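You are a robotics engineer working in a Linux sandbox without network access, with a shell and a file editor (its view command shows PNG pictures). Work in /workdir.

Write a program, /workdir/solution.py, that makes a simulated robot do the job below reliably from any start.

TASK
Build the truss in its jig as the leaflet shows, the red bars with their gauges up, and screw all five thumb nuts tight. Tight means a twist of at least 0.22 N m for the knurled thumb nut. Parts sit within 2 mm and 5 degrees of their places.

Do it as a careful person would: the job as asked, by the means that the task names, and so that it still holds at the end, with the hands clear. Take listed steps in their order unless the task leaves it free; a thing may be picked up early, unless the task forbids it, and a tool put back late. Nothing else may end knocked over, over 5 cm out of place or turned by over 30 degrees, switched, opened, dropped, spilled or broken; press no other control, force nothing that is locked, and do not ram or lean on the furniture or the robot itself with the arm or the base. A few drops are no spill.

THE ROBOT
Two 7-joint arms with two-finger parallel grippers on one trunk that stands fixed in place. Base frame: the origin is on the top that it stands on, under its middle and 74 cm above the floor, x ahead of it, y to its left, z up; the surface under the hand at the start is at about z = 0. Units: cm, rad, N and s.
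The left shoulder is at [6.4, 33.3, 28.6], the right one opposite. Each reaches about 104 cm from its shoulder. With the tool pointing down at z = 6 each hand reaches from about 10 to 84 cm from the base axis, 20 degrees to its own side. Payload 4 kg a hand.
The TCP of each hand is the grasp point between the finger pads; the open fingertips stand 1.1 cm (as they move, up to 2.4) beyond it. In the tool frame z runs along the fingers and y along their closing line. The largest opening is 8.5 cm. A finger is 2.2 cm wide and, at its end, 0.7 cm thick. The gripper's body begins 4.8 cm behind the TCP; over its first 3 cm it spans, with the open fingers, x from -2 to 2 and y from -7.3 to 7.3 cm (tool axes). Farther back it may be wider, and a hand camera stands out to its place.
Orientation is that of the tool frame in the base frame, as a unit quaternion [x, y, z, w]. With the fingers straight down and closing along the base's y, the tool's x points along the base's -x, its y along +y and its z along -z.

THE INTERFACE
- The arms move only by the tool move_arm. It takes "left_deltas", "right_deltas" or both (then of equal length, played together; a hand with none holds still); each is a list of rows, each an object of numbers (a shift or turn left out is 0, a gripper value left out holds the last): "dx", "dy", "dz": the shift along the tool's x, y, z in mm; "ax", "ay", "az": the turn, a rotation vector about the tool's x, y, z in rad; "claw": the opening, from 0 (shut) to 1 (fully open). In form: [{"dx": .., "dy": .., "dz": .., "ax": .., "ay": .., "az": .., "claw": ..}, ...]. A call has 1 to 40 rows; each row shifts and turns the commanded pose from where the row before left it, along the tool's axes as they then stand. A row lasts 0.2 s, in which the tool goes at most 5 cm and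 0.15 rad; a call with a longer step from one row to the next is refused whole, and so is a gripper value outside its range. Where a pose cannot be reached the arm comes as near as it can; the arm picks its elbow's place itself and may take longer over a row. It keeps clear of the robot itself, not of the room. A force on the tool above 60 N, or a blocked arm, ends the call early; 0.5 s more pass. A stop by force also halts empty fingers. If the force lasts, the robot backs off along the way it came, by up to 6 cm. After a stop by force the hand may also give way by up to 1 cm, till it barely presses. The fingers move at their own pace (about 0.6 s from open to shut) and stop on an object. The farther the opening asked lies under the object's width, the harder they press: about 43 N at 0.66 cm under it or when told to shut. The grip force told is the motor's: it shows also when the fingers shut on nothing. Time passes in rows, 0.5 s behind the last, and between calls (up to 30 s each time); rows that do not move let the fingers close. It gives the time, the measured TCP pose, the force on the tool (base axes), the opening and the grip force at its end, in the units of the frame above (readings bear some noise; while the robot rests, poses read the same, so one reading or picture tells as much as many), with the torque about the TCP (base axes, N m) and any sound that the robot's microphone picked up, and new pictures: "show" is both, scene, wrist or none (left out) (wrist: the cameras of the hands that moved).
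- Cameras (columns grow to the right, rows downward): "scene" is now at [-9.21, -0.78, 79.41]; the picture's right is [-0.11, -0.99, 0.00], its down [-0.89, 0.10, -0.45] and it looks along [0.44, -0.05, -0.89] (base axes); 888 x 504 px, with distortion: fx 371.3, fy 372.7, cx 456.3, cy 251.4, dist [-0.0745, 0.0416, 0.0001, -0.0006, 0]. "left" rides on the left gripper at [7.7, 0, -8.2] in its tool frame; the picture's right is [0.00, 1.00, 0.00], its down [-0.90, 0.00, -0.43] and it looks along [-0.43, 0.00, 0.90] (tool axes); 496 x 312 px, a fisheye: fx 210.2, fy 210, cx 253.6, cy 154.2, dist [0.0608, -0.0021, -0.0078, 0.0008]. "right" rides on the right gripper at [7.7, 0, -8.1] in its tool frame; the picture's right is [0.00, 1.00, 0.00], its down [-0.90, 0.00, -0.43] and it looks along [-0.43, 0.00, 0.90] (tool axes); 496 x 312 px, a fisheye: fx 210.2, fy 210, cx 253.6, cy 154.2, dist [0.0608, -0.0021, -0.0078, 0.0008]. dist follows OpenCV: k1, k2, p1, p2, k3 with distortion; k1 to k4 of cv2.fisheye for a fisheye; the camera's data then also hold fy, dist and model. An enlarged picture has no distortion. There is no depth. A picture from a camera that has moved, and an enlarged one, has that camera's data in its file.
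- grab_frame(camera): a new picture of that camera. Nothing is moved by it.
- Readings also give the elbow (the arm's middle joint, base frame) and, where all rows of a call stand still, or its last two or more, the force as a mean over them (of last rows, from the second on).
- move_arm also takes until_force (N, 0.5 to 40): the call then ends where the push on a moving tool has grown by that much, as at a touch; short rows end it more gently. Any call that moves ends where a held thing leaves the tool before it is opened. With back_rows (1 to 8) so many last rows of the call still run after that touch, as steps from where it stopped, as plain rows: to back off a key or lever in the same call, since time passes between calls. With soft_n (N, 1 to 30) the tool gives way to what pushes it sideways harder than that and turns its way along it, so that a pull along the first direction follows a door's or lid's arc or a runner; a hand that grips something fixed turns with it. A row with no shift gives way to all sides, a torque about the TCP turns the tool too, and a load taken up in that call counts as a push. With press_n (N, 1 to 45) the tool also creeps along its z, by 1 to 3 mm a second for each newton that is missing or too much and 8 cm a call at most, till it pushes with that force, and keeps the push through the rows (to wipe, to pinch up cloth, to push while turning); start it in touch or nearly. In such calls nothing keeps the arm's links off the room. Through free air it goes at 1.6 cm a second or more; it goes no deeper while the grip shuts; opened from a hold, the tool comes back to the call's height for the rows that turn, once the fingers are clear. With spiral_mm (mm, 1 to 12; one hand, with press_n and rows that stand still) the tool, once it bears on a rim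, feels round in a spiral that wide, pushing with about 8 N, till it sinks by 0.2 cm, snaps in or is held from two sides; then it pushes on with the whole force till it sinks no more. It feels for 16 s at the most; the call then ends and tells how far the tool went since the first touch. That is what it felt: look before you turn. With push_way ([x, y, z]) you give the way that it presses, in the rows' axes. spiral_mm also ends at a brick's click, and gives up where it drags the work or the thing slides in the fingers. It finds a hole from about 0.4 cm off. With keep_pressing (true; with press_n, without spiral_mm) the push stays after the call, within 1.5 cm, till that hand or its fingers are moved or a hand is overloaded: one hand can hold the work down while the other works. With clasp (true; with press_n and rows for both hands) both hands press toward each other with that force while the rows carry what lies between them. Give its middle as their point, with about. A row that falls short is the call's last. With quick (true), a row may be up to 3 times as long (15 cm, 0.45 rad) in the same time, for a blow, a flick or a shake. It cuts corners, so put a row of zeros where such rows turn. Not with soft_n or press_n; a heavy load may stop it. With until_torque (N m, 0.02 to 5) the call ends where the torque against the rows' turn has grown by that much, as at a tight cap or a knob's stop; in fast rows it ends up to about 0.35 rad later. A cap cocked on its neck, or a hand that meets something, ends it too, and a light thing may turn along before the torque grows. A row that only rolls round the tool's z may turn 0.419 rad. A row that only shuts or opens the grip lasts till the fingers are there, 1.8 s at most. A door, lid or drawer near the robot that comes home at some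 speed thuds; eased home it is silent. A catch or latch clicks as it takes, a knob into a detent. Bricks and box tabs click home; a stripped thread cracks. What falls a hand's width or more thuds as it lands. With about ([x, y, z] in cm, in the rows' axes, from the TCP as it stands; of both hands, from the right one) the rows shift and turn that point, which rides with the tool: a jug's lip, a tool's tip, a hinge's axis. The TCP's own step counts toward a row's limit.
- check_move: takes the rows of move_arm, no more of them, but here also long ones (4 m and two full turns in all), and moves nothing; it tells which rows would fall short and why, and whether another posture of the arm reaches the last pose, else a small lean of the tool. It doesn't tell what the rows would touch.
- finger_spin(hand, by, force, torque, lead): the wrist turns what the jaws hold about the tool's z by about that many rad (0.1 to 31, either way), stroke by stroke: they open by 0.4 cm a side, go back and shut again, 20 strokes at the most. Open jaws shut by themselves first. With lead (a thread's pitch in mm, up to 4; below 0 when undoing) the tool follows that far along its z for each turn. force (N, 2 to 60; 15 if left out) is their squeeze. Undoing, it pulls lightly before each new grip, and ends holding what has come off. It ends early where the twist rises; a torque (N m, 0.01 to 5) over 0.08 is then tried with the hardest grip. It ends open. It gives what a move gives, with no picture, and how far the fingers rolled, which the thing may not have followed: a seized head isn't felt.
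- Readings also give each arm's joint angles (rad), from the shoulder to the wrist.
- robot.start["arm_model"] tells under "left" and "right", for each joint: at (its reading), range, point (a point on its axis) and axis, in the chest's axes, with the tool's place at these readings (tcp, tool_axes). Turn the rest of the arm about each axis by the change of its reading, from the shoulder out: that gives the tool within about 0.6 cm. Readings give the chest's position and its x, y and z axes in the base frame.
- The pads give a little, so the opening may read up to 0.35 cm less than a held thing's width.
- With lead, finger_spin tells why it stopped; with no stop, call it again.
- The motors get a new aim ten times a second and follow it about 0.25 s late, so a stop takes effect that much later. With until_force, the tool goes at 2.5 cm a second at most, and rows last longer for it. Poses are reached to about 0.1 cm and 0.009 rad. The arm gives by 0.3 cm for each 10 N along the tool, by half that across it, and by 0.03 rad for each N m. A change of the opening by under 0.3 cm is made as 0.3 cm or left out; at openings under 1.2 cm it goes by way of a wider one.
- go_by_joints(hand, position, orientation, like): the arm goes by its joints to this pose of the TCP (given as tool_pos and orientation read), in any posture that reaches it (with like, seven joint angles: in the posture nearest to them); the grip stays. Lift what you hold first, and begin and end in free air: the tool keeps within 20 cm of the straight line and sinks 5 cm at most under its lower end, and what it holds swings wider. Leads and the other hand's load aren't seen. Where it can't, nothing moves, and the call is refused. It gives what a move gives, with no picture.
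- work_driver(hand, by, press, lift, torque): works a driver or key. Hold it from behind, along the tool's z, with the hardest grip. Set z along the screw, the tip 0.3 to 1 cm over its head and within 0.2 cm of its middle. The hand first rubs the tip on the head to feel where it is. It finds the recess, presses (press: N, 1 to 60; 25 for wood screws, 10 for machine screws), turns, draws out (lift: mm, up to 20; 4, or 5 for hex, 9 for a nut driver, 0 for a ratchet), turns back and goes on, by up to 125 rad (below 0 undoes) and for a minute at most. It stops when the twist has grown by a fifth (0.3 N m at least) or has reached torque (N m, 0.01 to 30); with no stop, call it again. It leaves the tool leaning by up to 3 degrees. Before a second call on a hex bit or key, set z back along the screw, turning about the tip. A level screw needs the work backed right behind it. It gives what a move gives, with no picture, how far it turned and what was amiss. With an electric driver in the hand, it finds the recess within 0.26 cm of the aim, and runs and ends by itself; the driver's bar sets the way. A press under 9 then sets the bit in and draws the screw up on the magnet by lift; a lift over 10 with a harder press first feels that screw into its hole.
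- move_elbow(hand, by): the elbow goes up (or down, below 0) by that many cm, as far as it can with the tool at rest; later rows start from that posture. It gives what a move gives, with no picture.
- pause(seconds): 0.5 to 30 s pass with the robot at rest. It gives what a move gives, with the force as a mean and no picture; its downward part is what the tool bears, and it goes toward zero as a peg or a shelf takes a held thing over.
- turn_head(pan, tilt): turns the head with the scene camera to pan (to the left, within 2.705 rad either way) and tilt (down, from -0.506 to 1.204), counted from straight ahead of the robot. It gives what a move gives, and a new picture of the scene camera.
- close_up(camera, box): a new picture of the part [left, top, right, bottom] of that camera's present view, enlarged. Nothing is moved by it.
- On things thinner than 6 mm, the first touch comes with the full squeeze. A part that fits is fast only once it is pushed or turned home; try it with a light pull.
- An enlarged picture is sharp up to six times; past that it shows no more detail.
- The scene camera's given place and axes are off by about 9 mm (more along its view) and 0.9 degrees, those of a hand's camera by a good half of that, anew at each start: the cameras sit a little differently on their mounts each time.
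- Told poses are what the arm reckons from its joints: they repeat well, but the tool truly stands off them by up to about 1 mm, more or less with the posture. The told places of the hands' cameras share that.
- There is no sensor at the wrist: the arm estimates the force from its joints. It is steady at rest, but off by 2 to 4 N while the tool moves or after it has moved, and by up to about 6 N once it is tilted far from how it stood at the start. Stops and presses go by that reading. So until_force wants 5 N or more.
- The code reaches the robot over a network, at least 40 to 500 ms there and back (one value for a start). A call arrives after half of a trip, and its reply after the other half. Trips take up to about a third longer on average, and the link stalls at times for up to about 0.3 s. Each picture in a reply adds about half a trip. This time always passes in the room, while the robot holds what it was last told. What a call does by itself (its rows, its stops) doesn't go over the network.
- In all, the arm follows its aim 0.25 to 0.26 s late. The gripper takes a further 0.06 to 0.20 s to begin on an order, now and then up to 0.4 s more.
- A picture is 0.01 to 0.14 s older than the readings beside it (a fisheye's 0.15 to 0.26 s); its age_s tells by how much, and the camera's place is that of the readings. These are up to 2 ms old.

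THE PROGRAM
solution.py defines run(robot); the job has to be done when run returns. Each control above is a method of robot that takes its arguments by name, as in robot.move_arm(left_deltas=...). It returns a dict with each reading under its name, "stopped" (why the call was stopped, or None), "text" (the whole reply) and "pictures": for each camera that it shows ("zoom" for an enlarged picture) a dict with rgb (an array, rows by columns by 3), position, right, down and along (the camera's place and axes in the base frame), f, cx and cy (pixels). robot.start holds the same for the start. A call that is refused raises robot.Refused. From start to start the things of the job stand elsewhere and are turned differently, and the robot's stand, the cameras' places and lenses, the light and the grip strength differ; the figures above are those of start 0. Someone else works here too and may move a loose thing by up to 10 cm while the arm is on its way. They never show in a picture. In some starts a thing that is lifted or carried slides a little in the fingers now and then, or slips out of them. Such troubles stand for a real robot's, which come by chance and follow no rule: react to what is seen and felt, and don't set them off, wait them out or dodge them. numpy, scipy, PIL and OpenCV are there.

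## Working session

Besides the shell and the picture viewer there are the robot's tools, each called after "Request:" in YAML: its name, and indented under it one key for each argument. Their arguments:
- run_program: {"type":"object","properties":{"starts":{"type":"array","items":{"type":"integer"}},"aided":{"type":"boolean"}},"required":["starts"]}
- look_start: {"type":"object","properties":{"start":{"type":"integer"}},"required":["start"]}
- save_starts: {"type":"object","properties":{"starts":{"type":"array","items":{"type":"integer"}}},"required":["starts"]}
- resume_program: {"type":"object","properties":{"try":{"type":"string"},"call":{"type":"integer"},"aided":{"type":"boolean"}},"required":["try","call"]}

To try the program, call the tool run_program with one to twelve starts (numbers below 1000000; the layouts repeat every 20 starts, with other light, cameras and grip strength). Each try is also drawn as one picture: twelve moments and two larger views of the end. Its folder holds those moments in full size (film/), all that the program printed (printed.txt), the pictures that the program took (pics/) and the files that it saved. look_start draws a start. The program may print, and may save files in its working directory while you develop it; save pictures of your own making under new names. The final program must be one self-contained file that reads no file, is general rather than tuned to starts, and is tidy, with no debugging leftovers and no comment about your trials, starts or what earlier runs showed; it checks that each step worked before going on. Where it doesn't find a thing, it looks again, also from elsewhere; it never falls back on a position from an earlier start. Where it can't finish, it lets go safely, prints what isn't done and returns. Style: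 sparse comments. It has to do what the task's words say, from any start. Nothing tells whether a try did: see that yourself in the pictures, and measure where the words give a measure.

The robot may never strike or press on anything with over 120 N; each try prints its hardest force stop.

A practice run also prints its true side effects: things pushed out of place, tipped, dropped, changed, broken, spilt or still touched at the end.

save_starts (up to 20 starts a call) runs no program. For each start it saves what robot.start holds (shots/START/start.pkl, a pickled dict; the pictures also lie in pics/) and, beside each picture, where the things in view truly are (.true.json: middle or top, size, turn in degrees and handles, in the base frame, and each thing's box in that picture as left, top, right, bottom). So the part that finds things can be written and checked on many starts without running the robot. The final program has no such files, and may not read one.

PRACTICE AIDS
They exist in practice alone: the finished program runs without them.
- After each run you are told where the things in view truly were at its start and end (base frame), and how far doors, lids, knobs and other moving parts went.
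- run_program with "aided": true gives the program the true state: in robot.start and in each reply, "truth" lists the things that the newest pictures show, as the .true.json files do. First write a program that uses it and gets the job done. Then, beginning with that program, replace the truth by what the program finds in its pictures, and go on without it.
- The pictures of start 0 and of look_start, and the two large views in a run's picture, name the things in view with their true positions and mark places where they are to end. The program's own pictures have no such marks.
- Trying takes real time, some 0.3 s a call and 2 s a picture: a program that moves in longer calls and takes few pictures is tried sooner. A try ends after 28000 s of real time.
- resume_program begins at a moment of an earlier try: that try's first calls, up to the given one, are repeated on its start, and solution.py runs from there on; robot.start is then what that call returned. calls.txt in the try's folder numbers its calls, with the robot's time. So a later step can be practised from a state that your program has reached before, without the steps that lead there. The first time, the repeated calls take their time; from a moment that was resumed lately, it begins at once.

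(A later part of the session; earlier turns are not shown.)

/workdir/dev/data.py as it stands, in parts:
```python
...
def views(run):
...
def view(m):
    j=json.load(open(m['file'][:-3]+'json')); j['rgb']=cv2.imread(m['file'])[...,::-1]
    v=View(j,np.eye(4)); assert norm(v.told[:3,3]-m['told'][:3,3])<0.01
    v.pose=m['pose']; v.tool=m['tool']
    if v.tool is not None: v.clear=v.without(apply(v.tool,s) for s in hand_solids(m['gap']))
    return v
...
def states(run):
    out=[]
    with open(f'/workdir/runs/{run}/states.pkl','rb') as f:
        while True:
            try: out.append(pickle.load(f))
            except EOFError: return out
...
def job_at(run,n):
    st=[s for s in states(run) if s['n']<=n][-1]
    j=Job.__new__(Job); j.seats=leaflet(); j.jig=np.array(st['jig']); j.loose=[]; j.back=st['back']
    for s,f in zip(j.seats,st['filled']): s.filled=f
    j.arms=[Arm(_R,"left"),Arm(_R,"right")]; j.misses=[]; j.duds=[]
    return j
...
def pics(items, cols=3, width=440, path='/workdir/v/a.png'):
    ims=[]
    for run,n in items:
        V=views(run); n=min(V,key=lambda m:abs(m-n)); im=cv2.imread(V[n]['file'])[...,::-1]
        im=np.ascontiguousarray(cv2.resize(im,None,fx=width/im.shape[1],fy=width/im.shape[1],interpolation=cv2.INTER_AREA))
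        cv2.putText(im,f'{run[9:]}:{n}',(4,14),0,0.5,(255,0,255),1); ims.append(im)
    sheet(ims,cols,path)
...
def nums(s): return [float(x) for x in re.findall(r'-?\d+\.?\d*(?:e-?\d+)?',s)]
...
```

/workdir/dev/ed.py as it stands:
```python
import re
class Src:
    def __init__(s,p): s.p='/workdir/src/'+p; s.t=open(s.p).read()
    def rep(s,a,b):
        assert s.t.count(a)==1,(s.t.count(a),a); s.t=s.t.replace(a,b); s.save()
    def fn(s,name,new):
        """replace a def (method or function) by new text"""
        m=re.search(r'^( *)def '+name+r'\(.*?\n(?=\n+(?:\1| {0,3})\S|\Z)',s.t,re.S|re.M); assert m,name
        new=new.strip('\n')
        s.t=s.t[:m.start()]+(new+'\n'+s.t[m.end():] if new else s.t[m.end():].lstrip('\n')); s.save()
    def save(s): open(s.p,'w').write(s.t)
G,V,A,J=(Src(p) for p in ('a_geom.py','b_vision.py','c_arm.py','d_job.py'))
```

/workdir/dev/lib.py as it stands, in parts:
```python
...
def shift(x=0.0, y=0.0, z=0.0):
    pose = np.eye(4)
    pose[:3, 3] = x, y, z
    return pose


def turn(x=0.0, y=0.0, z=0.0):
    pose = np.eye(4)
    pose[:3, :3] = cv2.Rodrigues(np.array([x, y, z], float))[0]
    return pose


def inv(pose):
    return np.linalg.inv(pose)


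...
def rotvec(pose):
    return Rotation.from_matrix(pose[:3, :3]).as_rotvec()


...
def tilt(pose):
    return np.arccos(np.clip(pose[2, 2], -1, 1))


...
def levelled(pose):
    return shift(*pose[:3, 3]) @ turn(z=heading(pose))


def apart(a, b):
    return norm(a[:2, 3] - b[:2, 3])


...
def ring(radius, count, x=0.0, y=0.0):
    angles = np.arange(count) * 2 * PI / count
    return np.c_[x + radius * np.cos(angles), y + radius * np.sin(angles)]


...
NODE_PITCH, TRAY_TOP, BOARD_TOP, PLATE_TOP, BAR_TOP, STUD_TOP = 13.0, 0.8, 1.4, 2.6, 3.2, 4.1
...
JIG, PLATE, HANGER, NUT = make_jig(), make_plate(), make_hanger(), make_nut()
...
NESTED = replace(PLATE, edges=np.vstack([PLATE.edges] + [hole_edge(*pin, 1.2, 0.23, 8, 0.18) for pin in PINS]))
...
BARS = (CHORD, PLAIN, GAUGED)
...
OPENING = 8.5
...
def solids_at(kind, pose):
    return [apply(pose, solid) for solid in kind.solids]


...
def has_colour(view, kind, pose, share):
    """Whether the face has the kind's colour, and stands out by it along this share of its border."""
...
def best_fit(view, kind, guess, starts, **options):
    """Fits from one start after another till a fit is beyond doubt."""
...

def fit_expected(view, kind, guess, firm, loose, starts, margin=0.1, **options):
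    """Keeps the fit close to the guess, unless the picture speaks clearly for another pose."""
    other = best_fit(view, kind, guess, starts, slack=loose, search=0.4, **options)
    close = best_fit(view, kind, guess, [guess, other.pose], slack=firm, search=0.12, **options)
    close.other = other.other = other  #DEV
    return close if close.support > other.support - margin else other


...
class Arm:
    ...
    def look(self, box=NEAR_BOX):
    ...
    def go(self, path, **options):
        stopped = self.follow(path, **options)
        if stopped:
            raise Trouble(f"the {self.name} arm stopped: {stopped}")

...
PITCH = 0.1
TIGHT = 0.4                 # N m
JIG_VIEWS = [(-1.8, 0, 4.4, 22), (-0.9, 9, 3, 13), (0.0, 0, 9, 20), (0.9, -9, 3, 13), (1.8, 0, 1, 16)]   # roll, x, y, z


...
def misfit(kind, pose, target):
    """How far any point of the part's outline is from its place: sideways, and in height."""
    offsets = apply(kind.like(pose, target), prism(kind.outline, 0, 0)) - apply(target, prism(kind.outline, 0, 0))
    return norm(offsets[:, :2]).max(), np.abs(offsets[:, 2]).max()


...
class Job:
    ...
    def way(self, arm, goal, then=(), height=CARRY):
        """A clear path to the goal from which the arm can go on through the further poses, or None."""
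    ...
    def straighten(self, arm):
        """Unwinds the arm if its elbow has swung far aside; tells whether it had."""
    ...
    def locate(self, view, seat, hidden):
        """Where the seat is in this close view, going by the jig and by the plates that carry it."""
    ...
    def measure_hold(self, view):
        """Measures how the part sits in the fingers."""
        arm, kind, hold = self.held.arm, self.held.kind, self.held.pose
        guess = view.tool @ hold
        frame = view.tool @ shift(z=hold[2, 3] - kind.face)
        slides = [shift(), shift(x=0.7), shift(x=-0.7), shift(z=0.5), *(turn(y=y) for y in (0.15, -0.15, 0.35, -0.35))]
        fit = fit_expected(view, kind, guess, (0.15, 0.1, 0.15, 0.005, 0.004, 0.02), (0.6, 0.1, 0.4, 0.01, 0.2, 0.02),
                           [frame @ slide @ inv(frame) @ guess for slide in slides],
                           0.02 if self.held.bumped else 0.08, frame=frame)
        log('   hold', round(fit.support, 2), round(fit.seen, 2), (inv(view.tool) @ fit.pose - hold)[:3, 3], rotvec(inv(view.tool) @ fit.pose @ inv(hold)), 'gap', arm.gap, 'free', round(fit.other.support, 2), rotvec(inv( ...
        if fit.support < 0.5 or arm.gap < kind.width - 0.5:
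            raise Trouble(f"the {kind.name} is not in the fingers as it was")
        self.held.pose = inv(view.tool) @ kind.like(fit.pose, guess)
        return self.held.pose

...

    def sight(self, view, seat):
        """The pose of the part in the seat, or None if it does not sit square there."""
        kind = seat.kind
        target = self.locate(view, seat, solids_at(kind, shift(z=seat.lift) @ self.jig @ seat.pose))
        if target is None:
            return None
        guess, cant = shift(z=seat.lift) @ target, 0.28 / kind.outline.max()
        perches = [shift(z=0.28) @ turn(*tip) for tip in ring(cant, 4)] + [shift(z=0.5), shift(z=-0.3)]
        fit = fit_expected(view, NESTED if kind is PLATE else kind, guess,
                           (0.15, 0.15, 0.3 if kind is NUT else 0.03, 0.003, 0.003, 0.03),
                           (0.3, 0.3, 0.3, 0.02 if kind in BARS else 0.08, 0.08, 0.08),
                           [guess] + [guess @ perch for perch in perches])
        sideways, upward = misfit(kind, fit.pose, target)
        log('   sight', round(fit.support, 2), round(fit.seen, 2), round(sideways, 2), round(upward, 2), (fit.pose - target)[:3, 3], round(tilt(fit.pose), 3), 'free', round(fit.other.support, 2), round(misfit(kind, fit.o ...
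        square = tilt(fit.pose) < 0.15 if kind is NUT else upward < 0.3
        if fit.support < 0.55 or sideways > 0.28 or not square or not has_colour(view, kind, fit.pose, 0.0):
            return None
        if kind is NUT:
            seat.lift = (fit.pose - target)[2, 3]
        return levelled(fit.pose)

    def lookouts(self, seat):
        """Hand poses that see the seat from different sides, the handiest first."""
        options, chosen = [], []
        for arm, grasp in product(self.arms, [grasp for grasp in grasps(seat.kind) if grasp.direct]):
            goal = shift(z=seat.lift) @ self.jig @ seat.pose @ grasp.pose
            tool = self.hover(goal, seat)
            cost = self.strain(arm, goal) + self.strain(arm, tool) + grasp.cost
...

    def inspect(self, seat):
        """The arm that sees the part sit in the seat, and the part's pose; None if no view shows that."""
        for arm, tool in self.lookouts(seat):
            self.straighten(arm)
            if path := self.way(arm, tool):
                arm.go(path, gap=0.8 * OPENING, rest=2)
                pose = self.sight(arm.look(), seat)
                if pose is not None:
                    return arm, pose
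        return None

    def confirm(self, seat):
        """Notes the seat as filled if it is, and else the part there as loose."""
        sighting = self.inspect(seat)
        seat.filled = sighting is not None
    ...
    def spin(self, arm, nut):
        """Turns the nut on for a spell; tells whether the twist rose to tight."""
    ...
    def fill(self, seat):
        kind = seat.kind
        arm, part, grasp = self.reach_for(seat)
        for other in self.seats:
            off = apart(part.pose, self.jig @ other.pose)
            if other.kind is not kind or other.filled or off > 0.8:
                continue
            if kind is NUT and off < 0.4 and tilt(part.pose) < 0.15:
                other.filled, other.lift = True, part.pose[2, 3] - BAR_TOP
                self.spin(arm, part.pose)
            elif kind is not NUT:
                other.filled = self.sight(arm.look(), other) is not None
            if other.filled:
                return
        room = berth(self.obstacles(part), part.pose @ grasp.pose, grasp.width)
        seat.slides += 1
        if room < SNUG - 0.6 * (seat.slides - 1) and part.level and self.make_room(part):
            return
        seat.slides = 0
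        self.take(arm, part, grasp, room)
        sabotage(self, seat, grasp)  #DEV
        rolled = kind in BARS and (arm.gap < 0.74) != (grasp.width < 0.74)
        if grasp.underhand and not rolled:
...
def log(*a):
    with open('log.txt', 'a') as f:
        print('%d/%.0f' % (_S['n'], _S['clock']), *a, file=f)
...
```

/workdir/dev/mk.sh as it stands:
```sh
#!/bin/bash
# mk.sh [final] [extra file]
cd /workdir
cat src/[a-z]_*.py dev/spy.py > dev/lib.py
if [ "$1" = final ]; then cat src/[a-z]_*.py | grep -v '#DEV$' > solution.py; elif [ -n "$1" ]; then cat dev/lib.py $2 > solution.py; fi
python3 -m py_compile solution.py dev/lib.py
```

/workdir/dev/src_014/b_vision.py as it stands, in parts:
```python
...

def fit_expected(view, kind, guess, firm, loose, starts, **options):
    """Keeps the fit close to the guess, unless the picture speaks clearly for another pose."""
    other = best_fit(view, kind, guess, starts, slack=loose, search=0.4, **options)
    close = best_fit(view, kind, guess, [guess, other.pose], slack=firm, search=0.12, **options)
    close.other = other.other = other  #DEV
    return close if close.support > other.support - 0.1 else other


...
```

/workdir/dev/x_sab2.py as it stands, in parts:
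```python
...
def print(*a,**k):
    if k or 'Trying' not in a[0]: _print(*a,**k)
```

```bash
cd /workdir/dev; cat > t_s.py <<'E'
import glob,re,numpy as np,collections
S=collections.defaultdict(list); low=[]
for f in sorted(glob.glob('../runs/01[47]*/log.txt')+glob.glob('../runs/02[36]*/log.txt')):
    prev=None; seq=[]
    for l in list(open(f))+['0/0 seat']:
        w=l.split()
        if len(w)>1 and w[1]=='sight':
            i=int(w[-1])
            if seq and seq[-1][0]!=i: low.append((f[8:20],seq)); seq=[]
            seq.append((i,w[0].split('/')[0],float(w[2]),float(w[4]),float(w[5]),float(w[w.index('free')+1]),float(w[w.index('free')+2])))
        elif len(w)>1 and w[1] in('seat','spin','grip','height') and seq: low.append((f[8:20],seq)); seq=[]
for f,seq in low:
    i=seq[0][0]; k='P' if i<5 else 'blue' if i<8 else 'white' if i<10 else 'red' if i<12 else 'H' if i==12 else 'N'
    if len(seq)==1: S[k].append(seq[0][2])
    if (len(seq)>1 and max(s[2] for s in seq)>0.5) or (len(seq)==1 and seq[0][2]<0.72): print(f,k,i,seq[0][1],[s[2:] for s in seq])
for k,v in S.items(): print(k,len(v),np.percentile(v,[0,1,5,25,50]).round(2))
E
python3 t_s.py; python3 -c "
from data import *
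pics([('026_start154',n) for n in (331,335,338,433,436)],3,440)
"
```

```text
014_start49/ H 12 306 [(0.91, 0.19, 0.48, 0.91, 0.48), (0.88, 0.2, 0.53, 0.88, 0.53), (0.97, 0.29, 0.43, 0.97, 0.43)]
017_start211 H 12 304 [(0.92, 0.37, 0.48, 0.92, 0.48), (0.8, 0.33, 0.54, 0.8, 0.54), (0.84, 0.33, 0.36, 0.84, 0.36)]
017_start213 H 12 272 [(0.86, 0.18, 0.53, 0.86, 0.53), (0.98, 0.33, 0.35, 0.98, 0.35), (0.95, 0.31, 0.32, 0.95, 0.32)]
017_start218 white 8 218 [(0.54, 0.06, 0.01, 0.57, 0.25), (0.78, 0.06, 0.0, 0.78, 0.1)]
017_start218 white 9 246 [(0.59, 0.04, 0.01, 0.61, 0.3)]
017_start218 N 17 523 [(0.83, 0.04, 0.75, 0.85, 0.72), (0.92, 0.03, 0.6, 0.93, 0.59)]
023_start131 red 11 539 [(0.95, 0.2, 0.46, 0.95, 0.46), (0.96, 0.23, 0.48, 0.96, 0.48), (0.88, 0.33, 0.44, 0.88, 0.44)]
026_start141 blue 5 253 [(0.86, 0.67, 0.01, 0.84, 0.11), (0.8, 0.67, 0.02, 0.88, 0.25), (0.96, 0.6, 0.55, 0.96, 0.55)]
026_start145 P 1 106 [(0.96, 0.39, 0.59, 0.96, 0.59), (0.58, 0.2, 0.0, 0.6, 0.12)]
026_start145 red 11 371 [(0.66, 0.49, 0.01, 0.57, 0.52), (0.92, 0.45, 0.44, 0.92, 0.44), (0.46, 0.49, 0.01, 0.46, 0.46)]
026_start145 red 11 391 [(0.59, 0.54, 0.01, 0.5, 0.41)]
026_start145 H 12 421 [(0.63, 0.57, 0.01, 0.57, 0.39), (0.67, 0.58, 0.0, 0.58, 0.42), (0.39, 0.23, 0.01, 0.42, 0.4)]
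026_start146 red 11 376 [(0.63, 0.63, 0.0, 0.58, 0.51), (0.51, 0.66, 0.01, 0.58, 0.45), (0.25, 0.32, 0.01, 0.34, 0.17)]
026_start146 red 11 402 [(0.66, 0.26, 0.48, 0.66, 0.48), (0.59, 0.3, 0.01, 0.63, 0.35), (0.59, 0.46, 0.0, 0.43, 0.58)]
026_start146 red 11 422 [(0.64, 0.26, 0.0, 0.66, 0.02)]
026_start146 red 11 460 [(0.64, 0.26, 0.53, 0.64, 0.53), (0.64, 0.26, 0.5, 0.64, 0.5), (0.41, 0.46, 0.0, 0.38, 0.52)]
026_start146 red 11 480 [(0.69, 0.09, 0.4, 0.69, 0.4)]
026_start152 white 9 351 [(0.3, 0.39, 0.15, 0.3, 0.15), (0.17, 0.07, 0.0, 0.25, 0.15), (0.74, 0.75, 0.0, 0.66, 0.31)]
026_start152 white 9 371 [(0.3, 0.42, 0.15, 0.3, 0.15)]
026_start154 white 8 331 [(0.46, 0.12, 0.0, 0.51, 0.5), (0.51, 0.1, 0.01, 0.54, 0.37), (0.67, 0.09, 0.0, 0.66, 0.33)]
026_start154 white 8 433 [(0.91, 0.46, 0.51, 0.91, 0.51), (0.57, 0.19, 0.01, 0.54, 0.68)]
026_start158 H 12 366 [(0.92, 0.23, 0.4, 0.92, 0.4), (0.99, 0.3, 0.5, 0.99, 0.5), (0.93, 0.3, 0.52, 0.93, 0.52)]
026_start159 H 12 449 [(0.99, 0.16, 0.4, 0.99, 0.4), (0.99, 0.16, 0.43, 0.99, 0.43), (0.83, 0.16, 0.0, 0.83, 0.4)]
026_start159 H 12 481 [(1.0, 0.15, 0.37, 1.0, 0.37), (0.79, 0.15, 0.0, 0.86, 0.38)]
P 210 [0.74 0.78 0.81 0.86 0.9 ]
blue 236 [0.84 0.87 0.92 0.95 0.96]
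white 148 [0.3  0.66 0.78 0.82 0.86]
red 152 [0.59 0.67 0.83 0.9  0.93]
H 77 [0.75 0.8  0.87 0.92 0.93]
N 484 [0.76 0.81 0.83 0.9  0.93]
```

View /workdir/v/a.png

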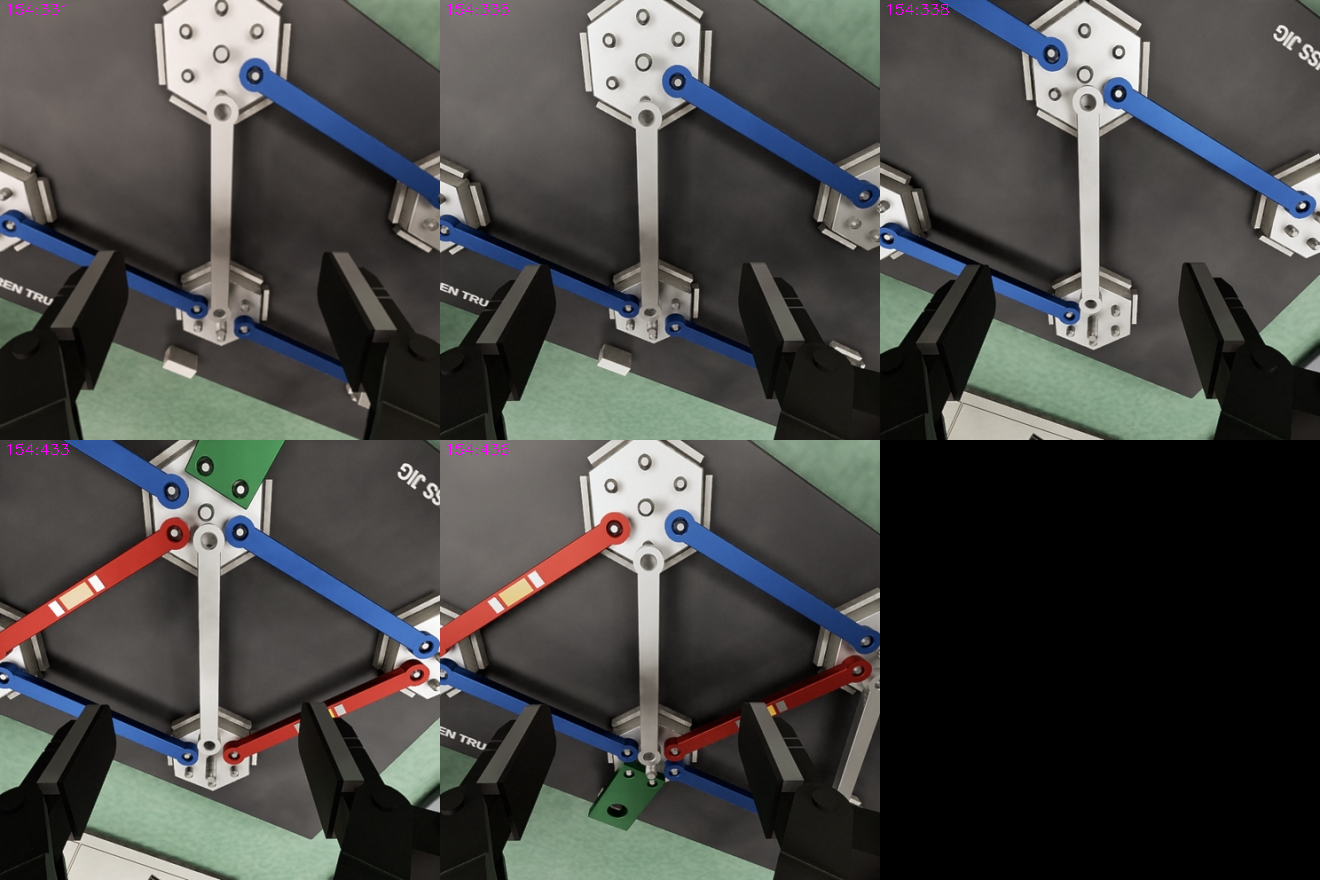

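```bash
cd /workdir/dev && cat > e.py <<'E'
from ed import *
V.fn('fit_expected','''def fit_expected(view, kind, guess, firm, loose, starts, **options):
    """A fit that keeps close to the guess, and one that is free to leave it."""
    free = best_fit(view, kind, guess, starts, slack=loose, search=0.4, **options)
    return best_fit(view, kind, guess, [guess, free.pose], slack=firm, search=0.12, **options), free
''')
J.rep('''        fit = fit_expected(view, kind, guess, (0.15, 0.1, 0.15, 0.005, 0.004, 0.02), (0.6, 0.1, 0.4, 0.01, 0.2, 0.02),
                           [frame @ slide @ inv(frame) @ guess for slide in slides],
                           0.02 if self.held.bumped else 0.08, frame=frame)
''','''        firm, loose = (0.15, 0.1, 0.15, 0.005, 0.004, 0.02), (0.6, 0.1, 0.4, 0.01, 0.2, 0.02)
        starts = [frame @ slide @ inv(frame) @ guess for slide in slides]
        close, free = fit_expected(view, kind, guess, firm, loose, starts, frame=frame)
        fit = close if close.support > free.support - (0.02 if self.held.bumped else 0.08) else free
''')
J.rep("'free', round(fit.other.support, 2), rotvec(inv(view.tool) @ fit.other.pose @ inv(hold))[1].round(3))","'free', round(free.support, 2), rotvec(inv(view.tool) @ free.pose @ inv(hold))[1].round(3))")
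J.fn('sight','''    def sight(self, view, seat):
        """How much the view speaks for (or, below 0, against) a part that sits square in the seat; and its pose."""
        kind = seat.kind
        target = self.locate(view, seat, solids_at(kind, shift(z=seat.lift) @ self.jig @ seat.pose))
        if target is None:
            return 0.0, None

        def is_square(fit):
            sideways, upward = misfit(kind, fit.pose, target)
            return sideways < 0.28 and (tilt(fit.pose) < 0.15 if kind is NUT else upward < 0.3)

        guess = shift(z=seat.lift) @ target
        perches = [shift(), *(shift(z=0.28) @ turn(*tip) for tip in ring(0.28 / kind.outline.max(), 4))]
        perches += [shift(x, 0, 0.5) for x in (0, 0.5, -0.5)] + [shift(z=-0.3)]
        firm = 0.15, 0.15, 0.3 if kind is NUT else 0.03, 0.003, 0.003, 0.03
        loose = 0.3, 0.3, 0.3, 0.02 if kind in BARS else 0.08, 0.08, 0.08
        close, free = fit_expected(view, NESTED if kind is PLATE else kind, guess, firm, loose,
                                   [guess @ perch for perch in perches])
        fit = free if is_square(free) and free.support > close.support + 0.1 else close
        weight = fit.support - max(0.55, 0.0 if is_square(free) else free.support - 0.05)
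        log('   sight', round(fit.support, 2), round(fit.seen, 2), *np.round(misfit(kind, fit.pose, target), 2), (fit.pose - target)[:3, 3], round(weight, 2), 'free', round(free.support, 2), round(misfit(kind, free.pose, target)[1], 2), 'of', self.seats.index(seat))  #DEV
        if not is_square(fit) or not has_colour(view, kind, fit.pose, 0.0):
            return -CONVINCING, None
        if kind is NUT and weight > 0:
            seat.lift = (fit.pose - target)[2, 3]
        return max(weight, -CONVINCING), levelled(fit.pose)
''')
J.fn('inspect','''    def inspect(self, seat):
        """The arm that sees the part sit in the seat, and the part's pose; None if the views speak against that."""
        evidence, sighting = 0.0, None
        for arm, tool in self.lookouts(seat):
            self.straighten(arm)
            if path := self.way(arm, tool):
                arm.go(path, gap=0.8 * OPENING, rest=2)
                weight, pose = self.sight(arm.look(), seat)
                evidence += weight
                sighting = (arm, pose) if weight > 0 else sighting
            if not -1.5 * CONVINCING < evidence < CONVINCING:
                break
        return sighting if evidence > 0 else None
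''')
J.rep('''TIGHT = 0.4                 # N m
''','''TIGHT = 0.4                 # N m
CONVINCING = 0.22           # evidence that a part is seated
''')
J.rep('''        for other in self.seats:
            off = apart(part.pose, self.jig @ other.pose)
            if other.kind is not kind or other.filled or off > 0.8:
                continue
            if kind is NUT and off < 0.4 and tilt(part.pose) < 0.15:
                other.filled, other.lift = True, part.pose[2, 3] - BAR_TOP
                self.spin(arm, part.pose)
            elif kind is not NUT:
                other.filled = self.sight(arm.look(), other) is not None
            if other.filled:
                return
''','''        for stud in (other for other in self.seats if kind is NUT and not other.filled):
            if apart(part.pose, self.jig @ stud.pose) < 0.4 and tilt(part.pose) < 0.15:
                stud.filled, stud.lift = True, part.pose[2, 3] - BAR_TOP
                self.spin(arm, part.pose)
                return
''')
E
python3 e.py && ./mk.sh && cat > t_s2.py <<'E'
from data import *
import sys,collections
S=collections.defaultdict(list)
for f in sorted(sum((glob.glob(f'../runs/{g}*/log.txt') for g in sys.argv[1:]),[])):
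    run=f.split('/')[2]; V=views(run); ST=states(run)
    for l in open(f):
        w=l.split()
        if len(w)>1 and w[1]=='sight':
            i=int(w[-1]); n=int(w[0].split('/')[0]); old=float(w[2])
            if i>12 and old>0.86 or 4<i<8 and old>0.95: continue
            if n not in V: continue
            j=job_at(run,n); v=view(V[n]); s=j.seats[i]
            if i>12: s.lift=nums(l[l.index('['):l.index(']')])[2]
            wt,_=j.sight(v,s); ok=old>0.55 and float(w[4])<0.28 and (i>12 or float(w[5])<0.3)
            S[s.kind.name,ok].append(wt)
            if (ok and wt<0.15) or (not ok and wt>-0.15): print(run[:3],run[9:],n,i,'old',ok,w[2],w[4],w[5],'new',round(wt,2))
for k,v in sorted(S.items()): print(k,len(v),np.percentile(v,[0,5,25,50,100]).round(2))
E
export OMP_NUM_THREADS=1; python3 t_s2.py 017 023 > /tmp/a.txt 2>&1 & python3 t_s2.py 026 014 > /tmp/b.txt 2>&1; wait; cat /tmp/a.txt /tmp/b.txt
```

```text
017 213 272 12 old False 0.86 0.18 0.53 new -0.07
017 215 320 10 old True 0.91 0.06 0.0 new 0.02
017 218 218 8 old False 0.54 0.06 0.01 new -0.01
017 218 246 9 old True 0.59 0.04 0.01 new 0.04
017 218 320 10 old True 0.95 0.05 0.01 new 0.05
017 218 323 11 old True 0.97 0.03 0.02 new 0.06
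017 218 523 17 old True 0.83 0.04 0.75 new -0.22
023 120 392 9 old True 0.91 0.05 0.01 new 0.05
023 130 230 8 old True 0.74 0.07 0.01 new 0.04
023 137 1066 9 old True 0.82 0.05 0.02 new 0.04
('blue bar', False) 24 [-0.22 -0.22 -0.22 -0.22 -0.22]
('blue bar', True) 38 [0.36 0.37 0.38 0.38 0.41]
('gusset plate', False) 3 [-0.22 -0.22 -0.22 -0.22 -0.22]
('gusset plate', True) 111 [0.21 0.26 0.31 0.35 0.45]
('load hanger', False) 11 [-0.22 -0.22 -0.22 -0.22 -0.07]
('load hanger', True) 38 [0.33 0.34 0.36 0.38 0.42]
('red bar', False) 25 [-0.22 -0.22 -0.22 -0.22 -0.16]
('red bar', True) 76 [0.02 0.28 0.34 0.38 0.45]
('thumb nut', False) 21 [-0.22 -0.22 -0.22 -0.22 -0.22]
('thumb nut', True) 44 [-0.22  0.24  0.27  0.29  0.4 ]
('white bar', False) 7 [-0.22 -0.22 -0.22 -0.22 -0.01]
('white bar', True) 78 [0.04 0.17 0.25 0.29 0.38]
026 141 453 8 old True 0.89 0.07 0.01 new 0.04
026 141 456 9 old True 0.91 0.06 0.01 new 0.04
026 145 109 1 old True 0.58 0.2 0.0 new -0.17
026 146 327 8 old True 0.8 0.08 0.0 new 0.08
026 146 422 11 old True 0.64 0.26 0.0 new -0.22
026 154 338 8 old True 0.67 0.09 0.0 new -0.17
026 154 436 8 old True 0.57 0.19 0.01 new -0.22
026 158 366 12 old False 0.92 0.23 0.4 new -0.13
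026 159 457 12 old True 0.83 0.16 0.0 new 0.05
026 159 484 12 old True 0.79 0.15 0.0 new -0.02
('blue bar', False) 30 [-0.22 -0.22 -0.22 -0.22 -0.22]
('blue bar', True) 30 [0.31 0.32 0.37 0.38 0.41]
('gusset plate', False) 13 [-0.22 -0.22 -0.22 -0.22 -0.22]
('gusset plate', True) 100 [-0.17  0.27  0.31  0.35  0.45]
('load hanger', False) 24 [-0.22 -0.22 -0.22 -0.22 -0.13]
('load hanger', True) 36 [-0.02  0.21  0.37  0.38  0.45]
('red bar', False) 14 [-0.22 -0.22 -0.22 -0.22 -0.22]
('red bar', True) 73 [-0.22  0.27  0.36  0.38  0.45]
('thumb nut', False) 41 [-0.22 -0.22 -0.22 -0.22 -0.22]
('thumb nut', True) 11 [0.27 0.28 0.29 0.3  0.33]
('white bar', False) 7 [-0.22 -0.22 -0.22 -0.22 -0.17]
('white bar', True) 72 [-0.22  0.06  0.27  0.31  0.37]
```

```bash
cd /workdir; awk '$2=="seat"{s=$3} s==11' runs/026_start146/log.txt | grep -v "runs on\|check:\|seat \|level\|  jig\|  plate\|pre \|stop \|options\|found" | cut -c1-125 | head -50; for r in 017_start211 017_start213 026_start158 026_start159; do echo $r; awk '$2=="seat"{s=$3} s==12' runs/$r/log.txt | grep  "hold\|height\|low \|SABOT\|TROUBLE" | cut -c1-125 | head -14; done
```

```text
364/685    look 0.99 [ 37.564 -27.961   1.862] [ 0.032 -0.03   0.124] [ 0.002 -0.022  0.008] 0.009
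367/690   grip right 0.93 36.5 [0.036 0.031 0.02 ] [0.5, -0.7, -0.3] [0.145, 0.543, -0.016, 2.265, 0.03, 0.333, -0.183]
370/696 SABOTAGE 18 20 11 red bar [23.71  9.15  8.95]
370/696 TROUBLE sabotage
376/700    sight 0.63 1.0 0.63 0.0 [ 0.018 -0.46   0.003] 0.002 free 0.58 0.51 of 11
380/712    sight 0.51 1.0 0.66 0.01 [-0.012 -0.489  0.005] 0.003 free 0.58 0.45 of 11
383/718    sight 0.25 1.0 0.32 0.01 [ 0.108 -0.039  0.006] 0.006 free 0.34 0.17 of 11
390/739    look 0.9 [22.804  7.948  1.629] [-1.502 -1.037 -0.035] [-0.003  0.05  -0.008] 0.065
393/746   grip right 0.87 36.5 [ 0.093 -0.051 -0.143] [-0.4, 2.9, 2.7] [1.037, 0.733, -0.182, 1.787, 0.141, 0.691, -0.59]
396/750 SABOTAGE 4 5 11 red bar [23.63  9.12  9.01]
396/750 TROUBLE sabotage
402/754    sight 0.66 1.0 0.26 0.48 [-0.051 -0.197 -0.152] 0.056 free 0.66 0.48 of 11
406/765    sight 0.59 1.0 0.3 0.01 [ 0.229  0.063 -0.009] 0.004 free 0.63 0.35 of 11
409/771    sight 0.59 1.0 0.46 0.0 [0.395 0.155 0.004] 0.005 free 0.43 0.58 of 11
415/792    look 0.8 [24.565  9.703  2.783] [-0.778 -0.421  1.414] [-0.006  0.111 -0.017] 0.033
418/798    aside (0.87, array([24.611,  9.875,  3.077]), 0.19)
421/806    trim 0.93 1.0 [-0.05   0.035  0.   ]
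422/806    sight 0.64 1.0 0.26 0.0 [ 0.201  0.116 -0.004] 0.004 free 0.66 0.02 of 11
475/885    look 0.92 [24.5    9.985  3.242] [0.507 0.483 0.642] [-0.241 -0.001  0.015] 0.241
479/898    look 0.93 [24.603  9.91   3.134] [ 0.103 -0.075 -0.108] [-0.001  0.008  0.006] 0.243
480/898    sight 0.69 0.82 0.09 0.4 [ 0.011 -0.085 -0.037] 0.065 free 0.69 0.4 of 11
483/903   grip right 0.93 37.3 [ 0.034  0.005 -0.062] [1.8, 1.2, -0.6] [0.929, 0.682, -0.098, 1.868, -0.33, 0.55, 0.035]
486/905    hold 0.76 0.87 [-0.063 -0.106  0.04 ] [-0.    -0.001 -0.006] gap 0.93 free 0.76 -0.02
488/910    low [-0.056  0.051  0.009] [ 0.     0.002 -0.003] [-1.2, 0.2, 11.4] [1.236, 0.698, 0.11, 1.796, -0.12, 0.651, -0.3
488/910    height 0.01
494/915    sight 0.95 1.0 0.11 0.02 [ 0.089 -0.057 -0.017] 0.002 free 0.95 0.07 of 11
017_start211
296/507    hold 0.89 0.84 [0.049 0.106 0.082] [0.001 0.    0.005] gap 2.69 free 0.89 0.001
298/512    low [0.071 0.089 0.123] [0.005 0.004 0.001] [-1.6, -0.6, 15.6] [1.623, 0.712, 0.473, 1.838, -0.471, 0.7, -0.92]
298/512    height 0.12
311/537 TROUBLE not seated 12
321/547    hold 0.92 0.84 [-0.076 -0.035 -0.093] [ 0.001 -0.     0.004] gap 2.72 free 0.93 -0.003
323/553    low [-0.017 -0.    -0.04 ] [-0.002  0.    -0.001] [-0.6, 1.9, 13.9] [0.902, 0.469, -0.237, 2.456, 0.454, 0.248, -1
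323/553    height -0.04
017_start213
264/427    hold 0.99 0.85 [-0.002  0.031  0.073] [-0.     0.    -0.002] gap 2.69 free 0.96 -0.007
266/435    low [0.048 0.083 0.003] [ 0.001  0.002 -0.002] [-1.0, -1.2, 11.1] [1.107, 0.693, -0.019, 1.792, 0.016, 0.658, 0.75
266/435    height 0.0
282/467 TROUBLE not seated 12
292/482    hold 0.96 0.85 [-0.086  0.035  0.002] [-0.001  0.001  0.006] gap 2.69 free 0.93 0.015
294/490    low [ 0.082 -0.057 -0.116] [ 0.001 -0.003  0.003] [-0.3, -0.9, 10.3] [0.764, 0.784, -0.559, 1.778, 0.574, 0.756, 0
294/490    height -0.12
026_start158
340/550 SABOTAGE 3 13 12 load hanger [27.98 28.07  9.03]
340/550 TROUBLE sabotage
358/580    hold 0.92 0.84 [-0.028  0.003  0.106] [0.    0.002 0.003] gap 2.73 free 0.86 0.02
360/588    low [ 0.011  0.028 -0.042] [ 0.003 -0.008  0.002] [1.8, -1.4, 7.5] [0.827, 0.881, -0.695, 1.655, 0.918, 0.929, 1.1
360/588    height -0.04
373/610 TROUBLE not seated 12
383/619    hold 0.92 0.83 [ 0.006 -0.018 -0.03 ] [ 0.    -0.001 -0.003] gap 2.69 free 0.9 -0.013
385/625    low [ 0.061 -0.028 -0.165] [ 0.002 -0.002  0.005] [0.0, 1.9, 13.4] [0.297, 0.572, -0.569, 2.327, 0.782, 0.429, -1.
385/625    height -0.17
026_start159
424/706 SABOTAGE 6 13 12 load hanger [22.34 14.23  8.98]
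424/706 TROUBLE sabotage
441/734    hold 0.93 0.84 [-0.194  0.081 -0.001] [0.    0.001 0.005] gap 2.67 free 0.94 0.01
443/739    low [-0.082 -0.017  0.109] [-0.003  0.006 -0.002] [-0.8, -3.8, 15.5] [0.826, 0.759, -0.546, 1.815, 0.583, 0.73, -1
443/739    height 0.11
```

```bash
cd /workdir; dev/mk.sh dev
```

```text
(no output)
```

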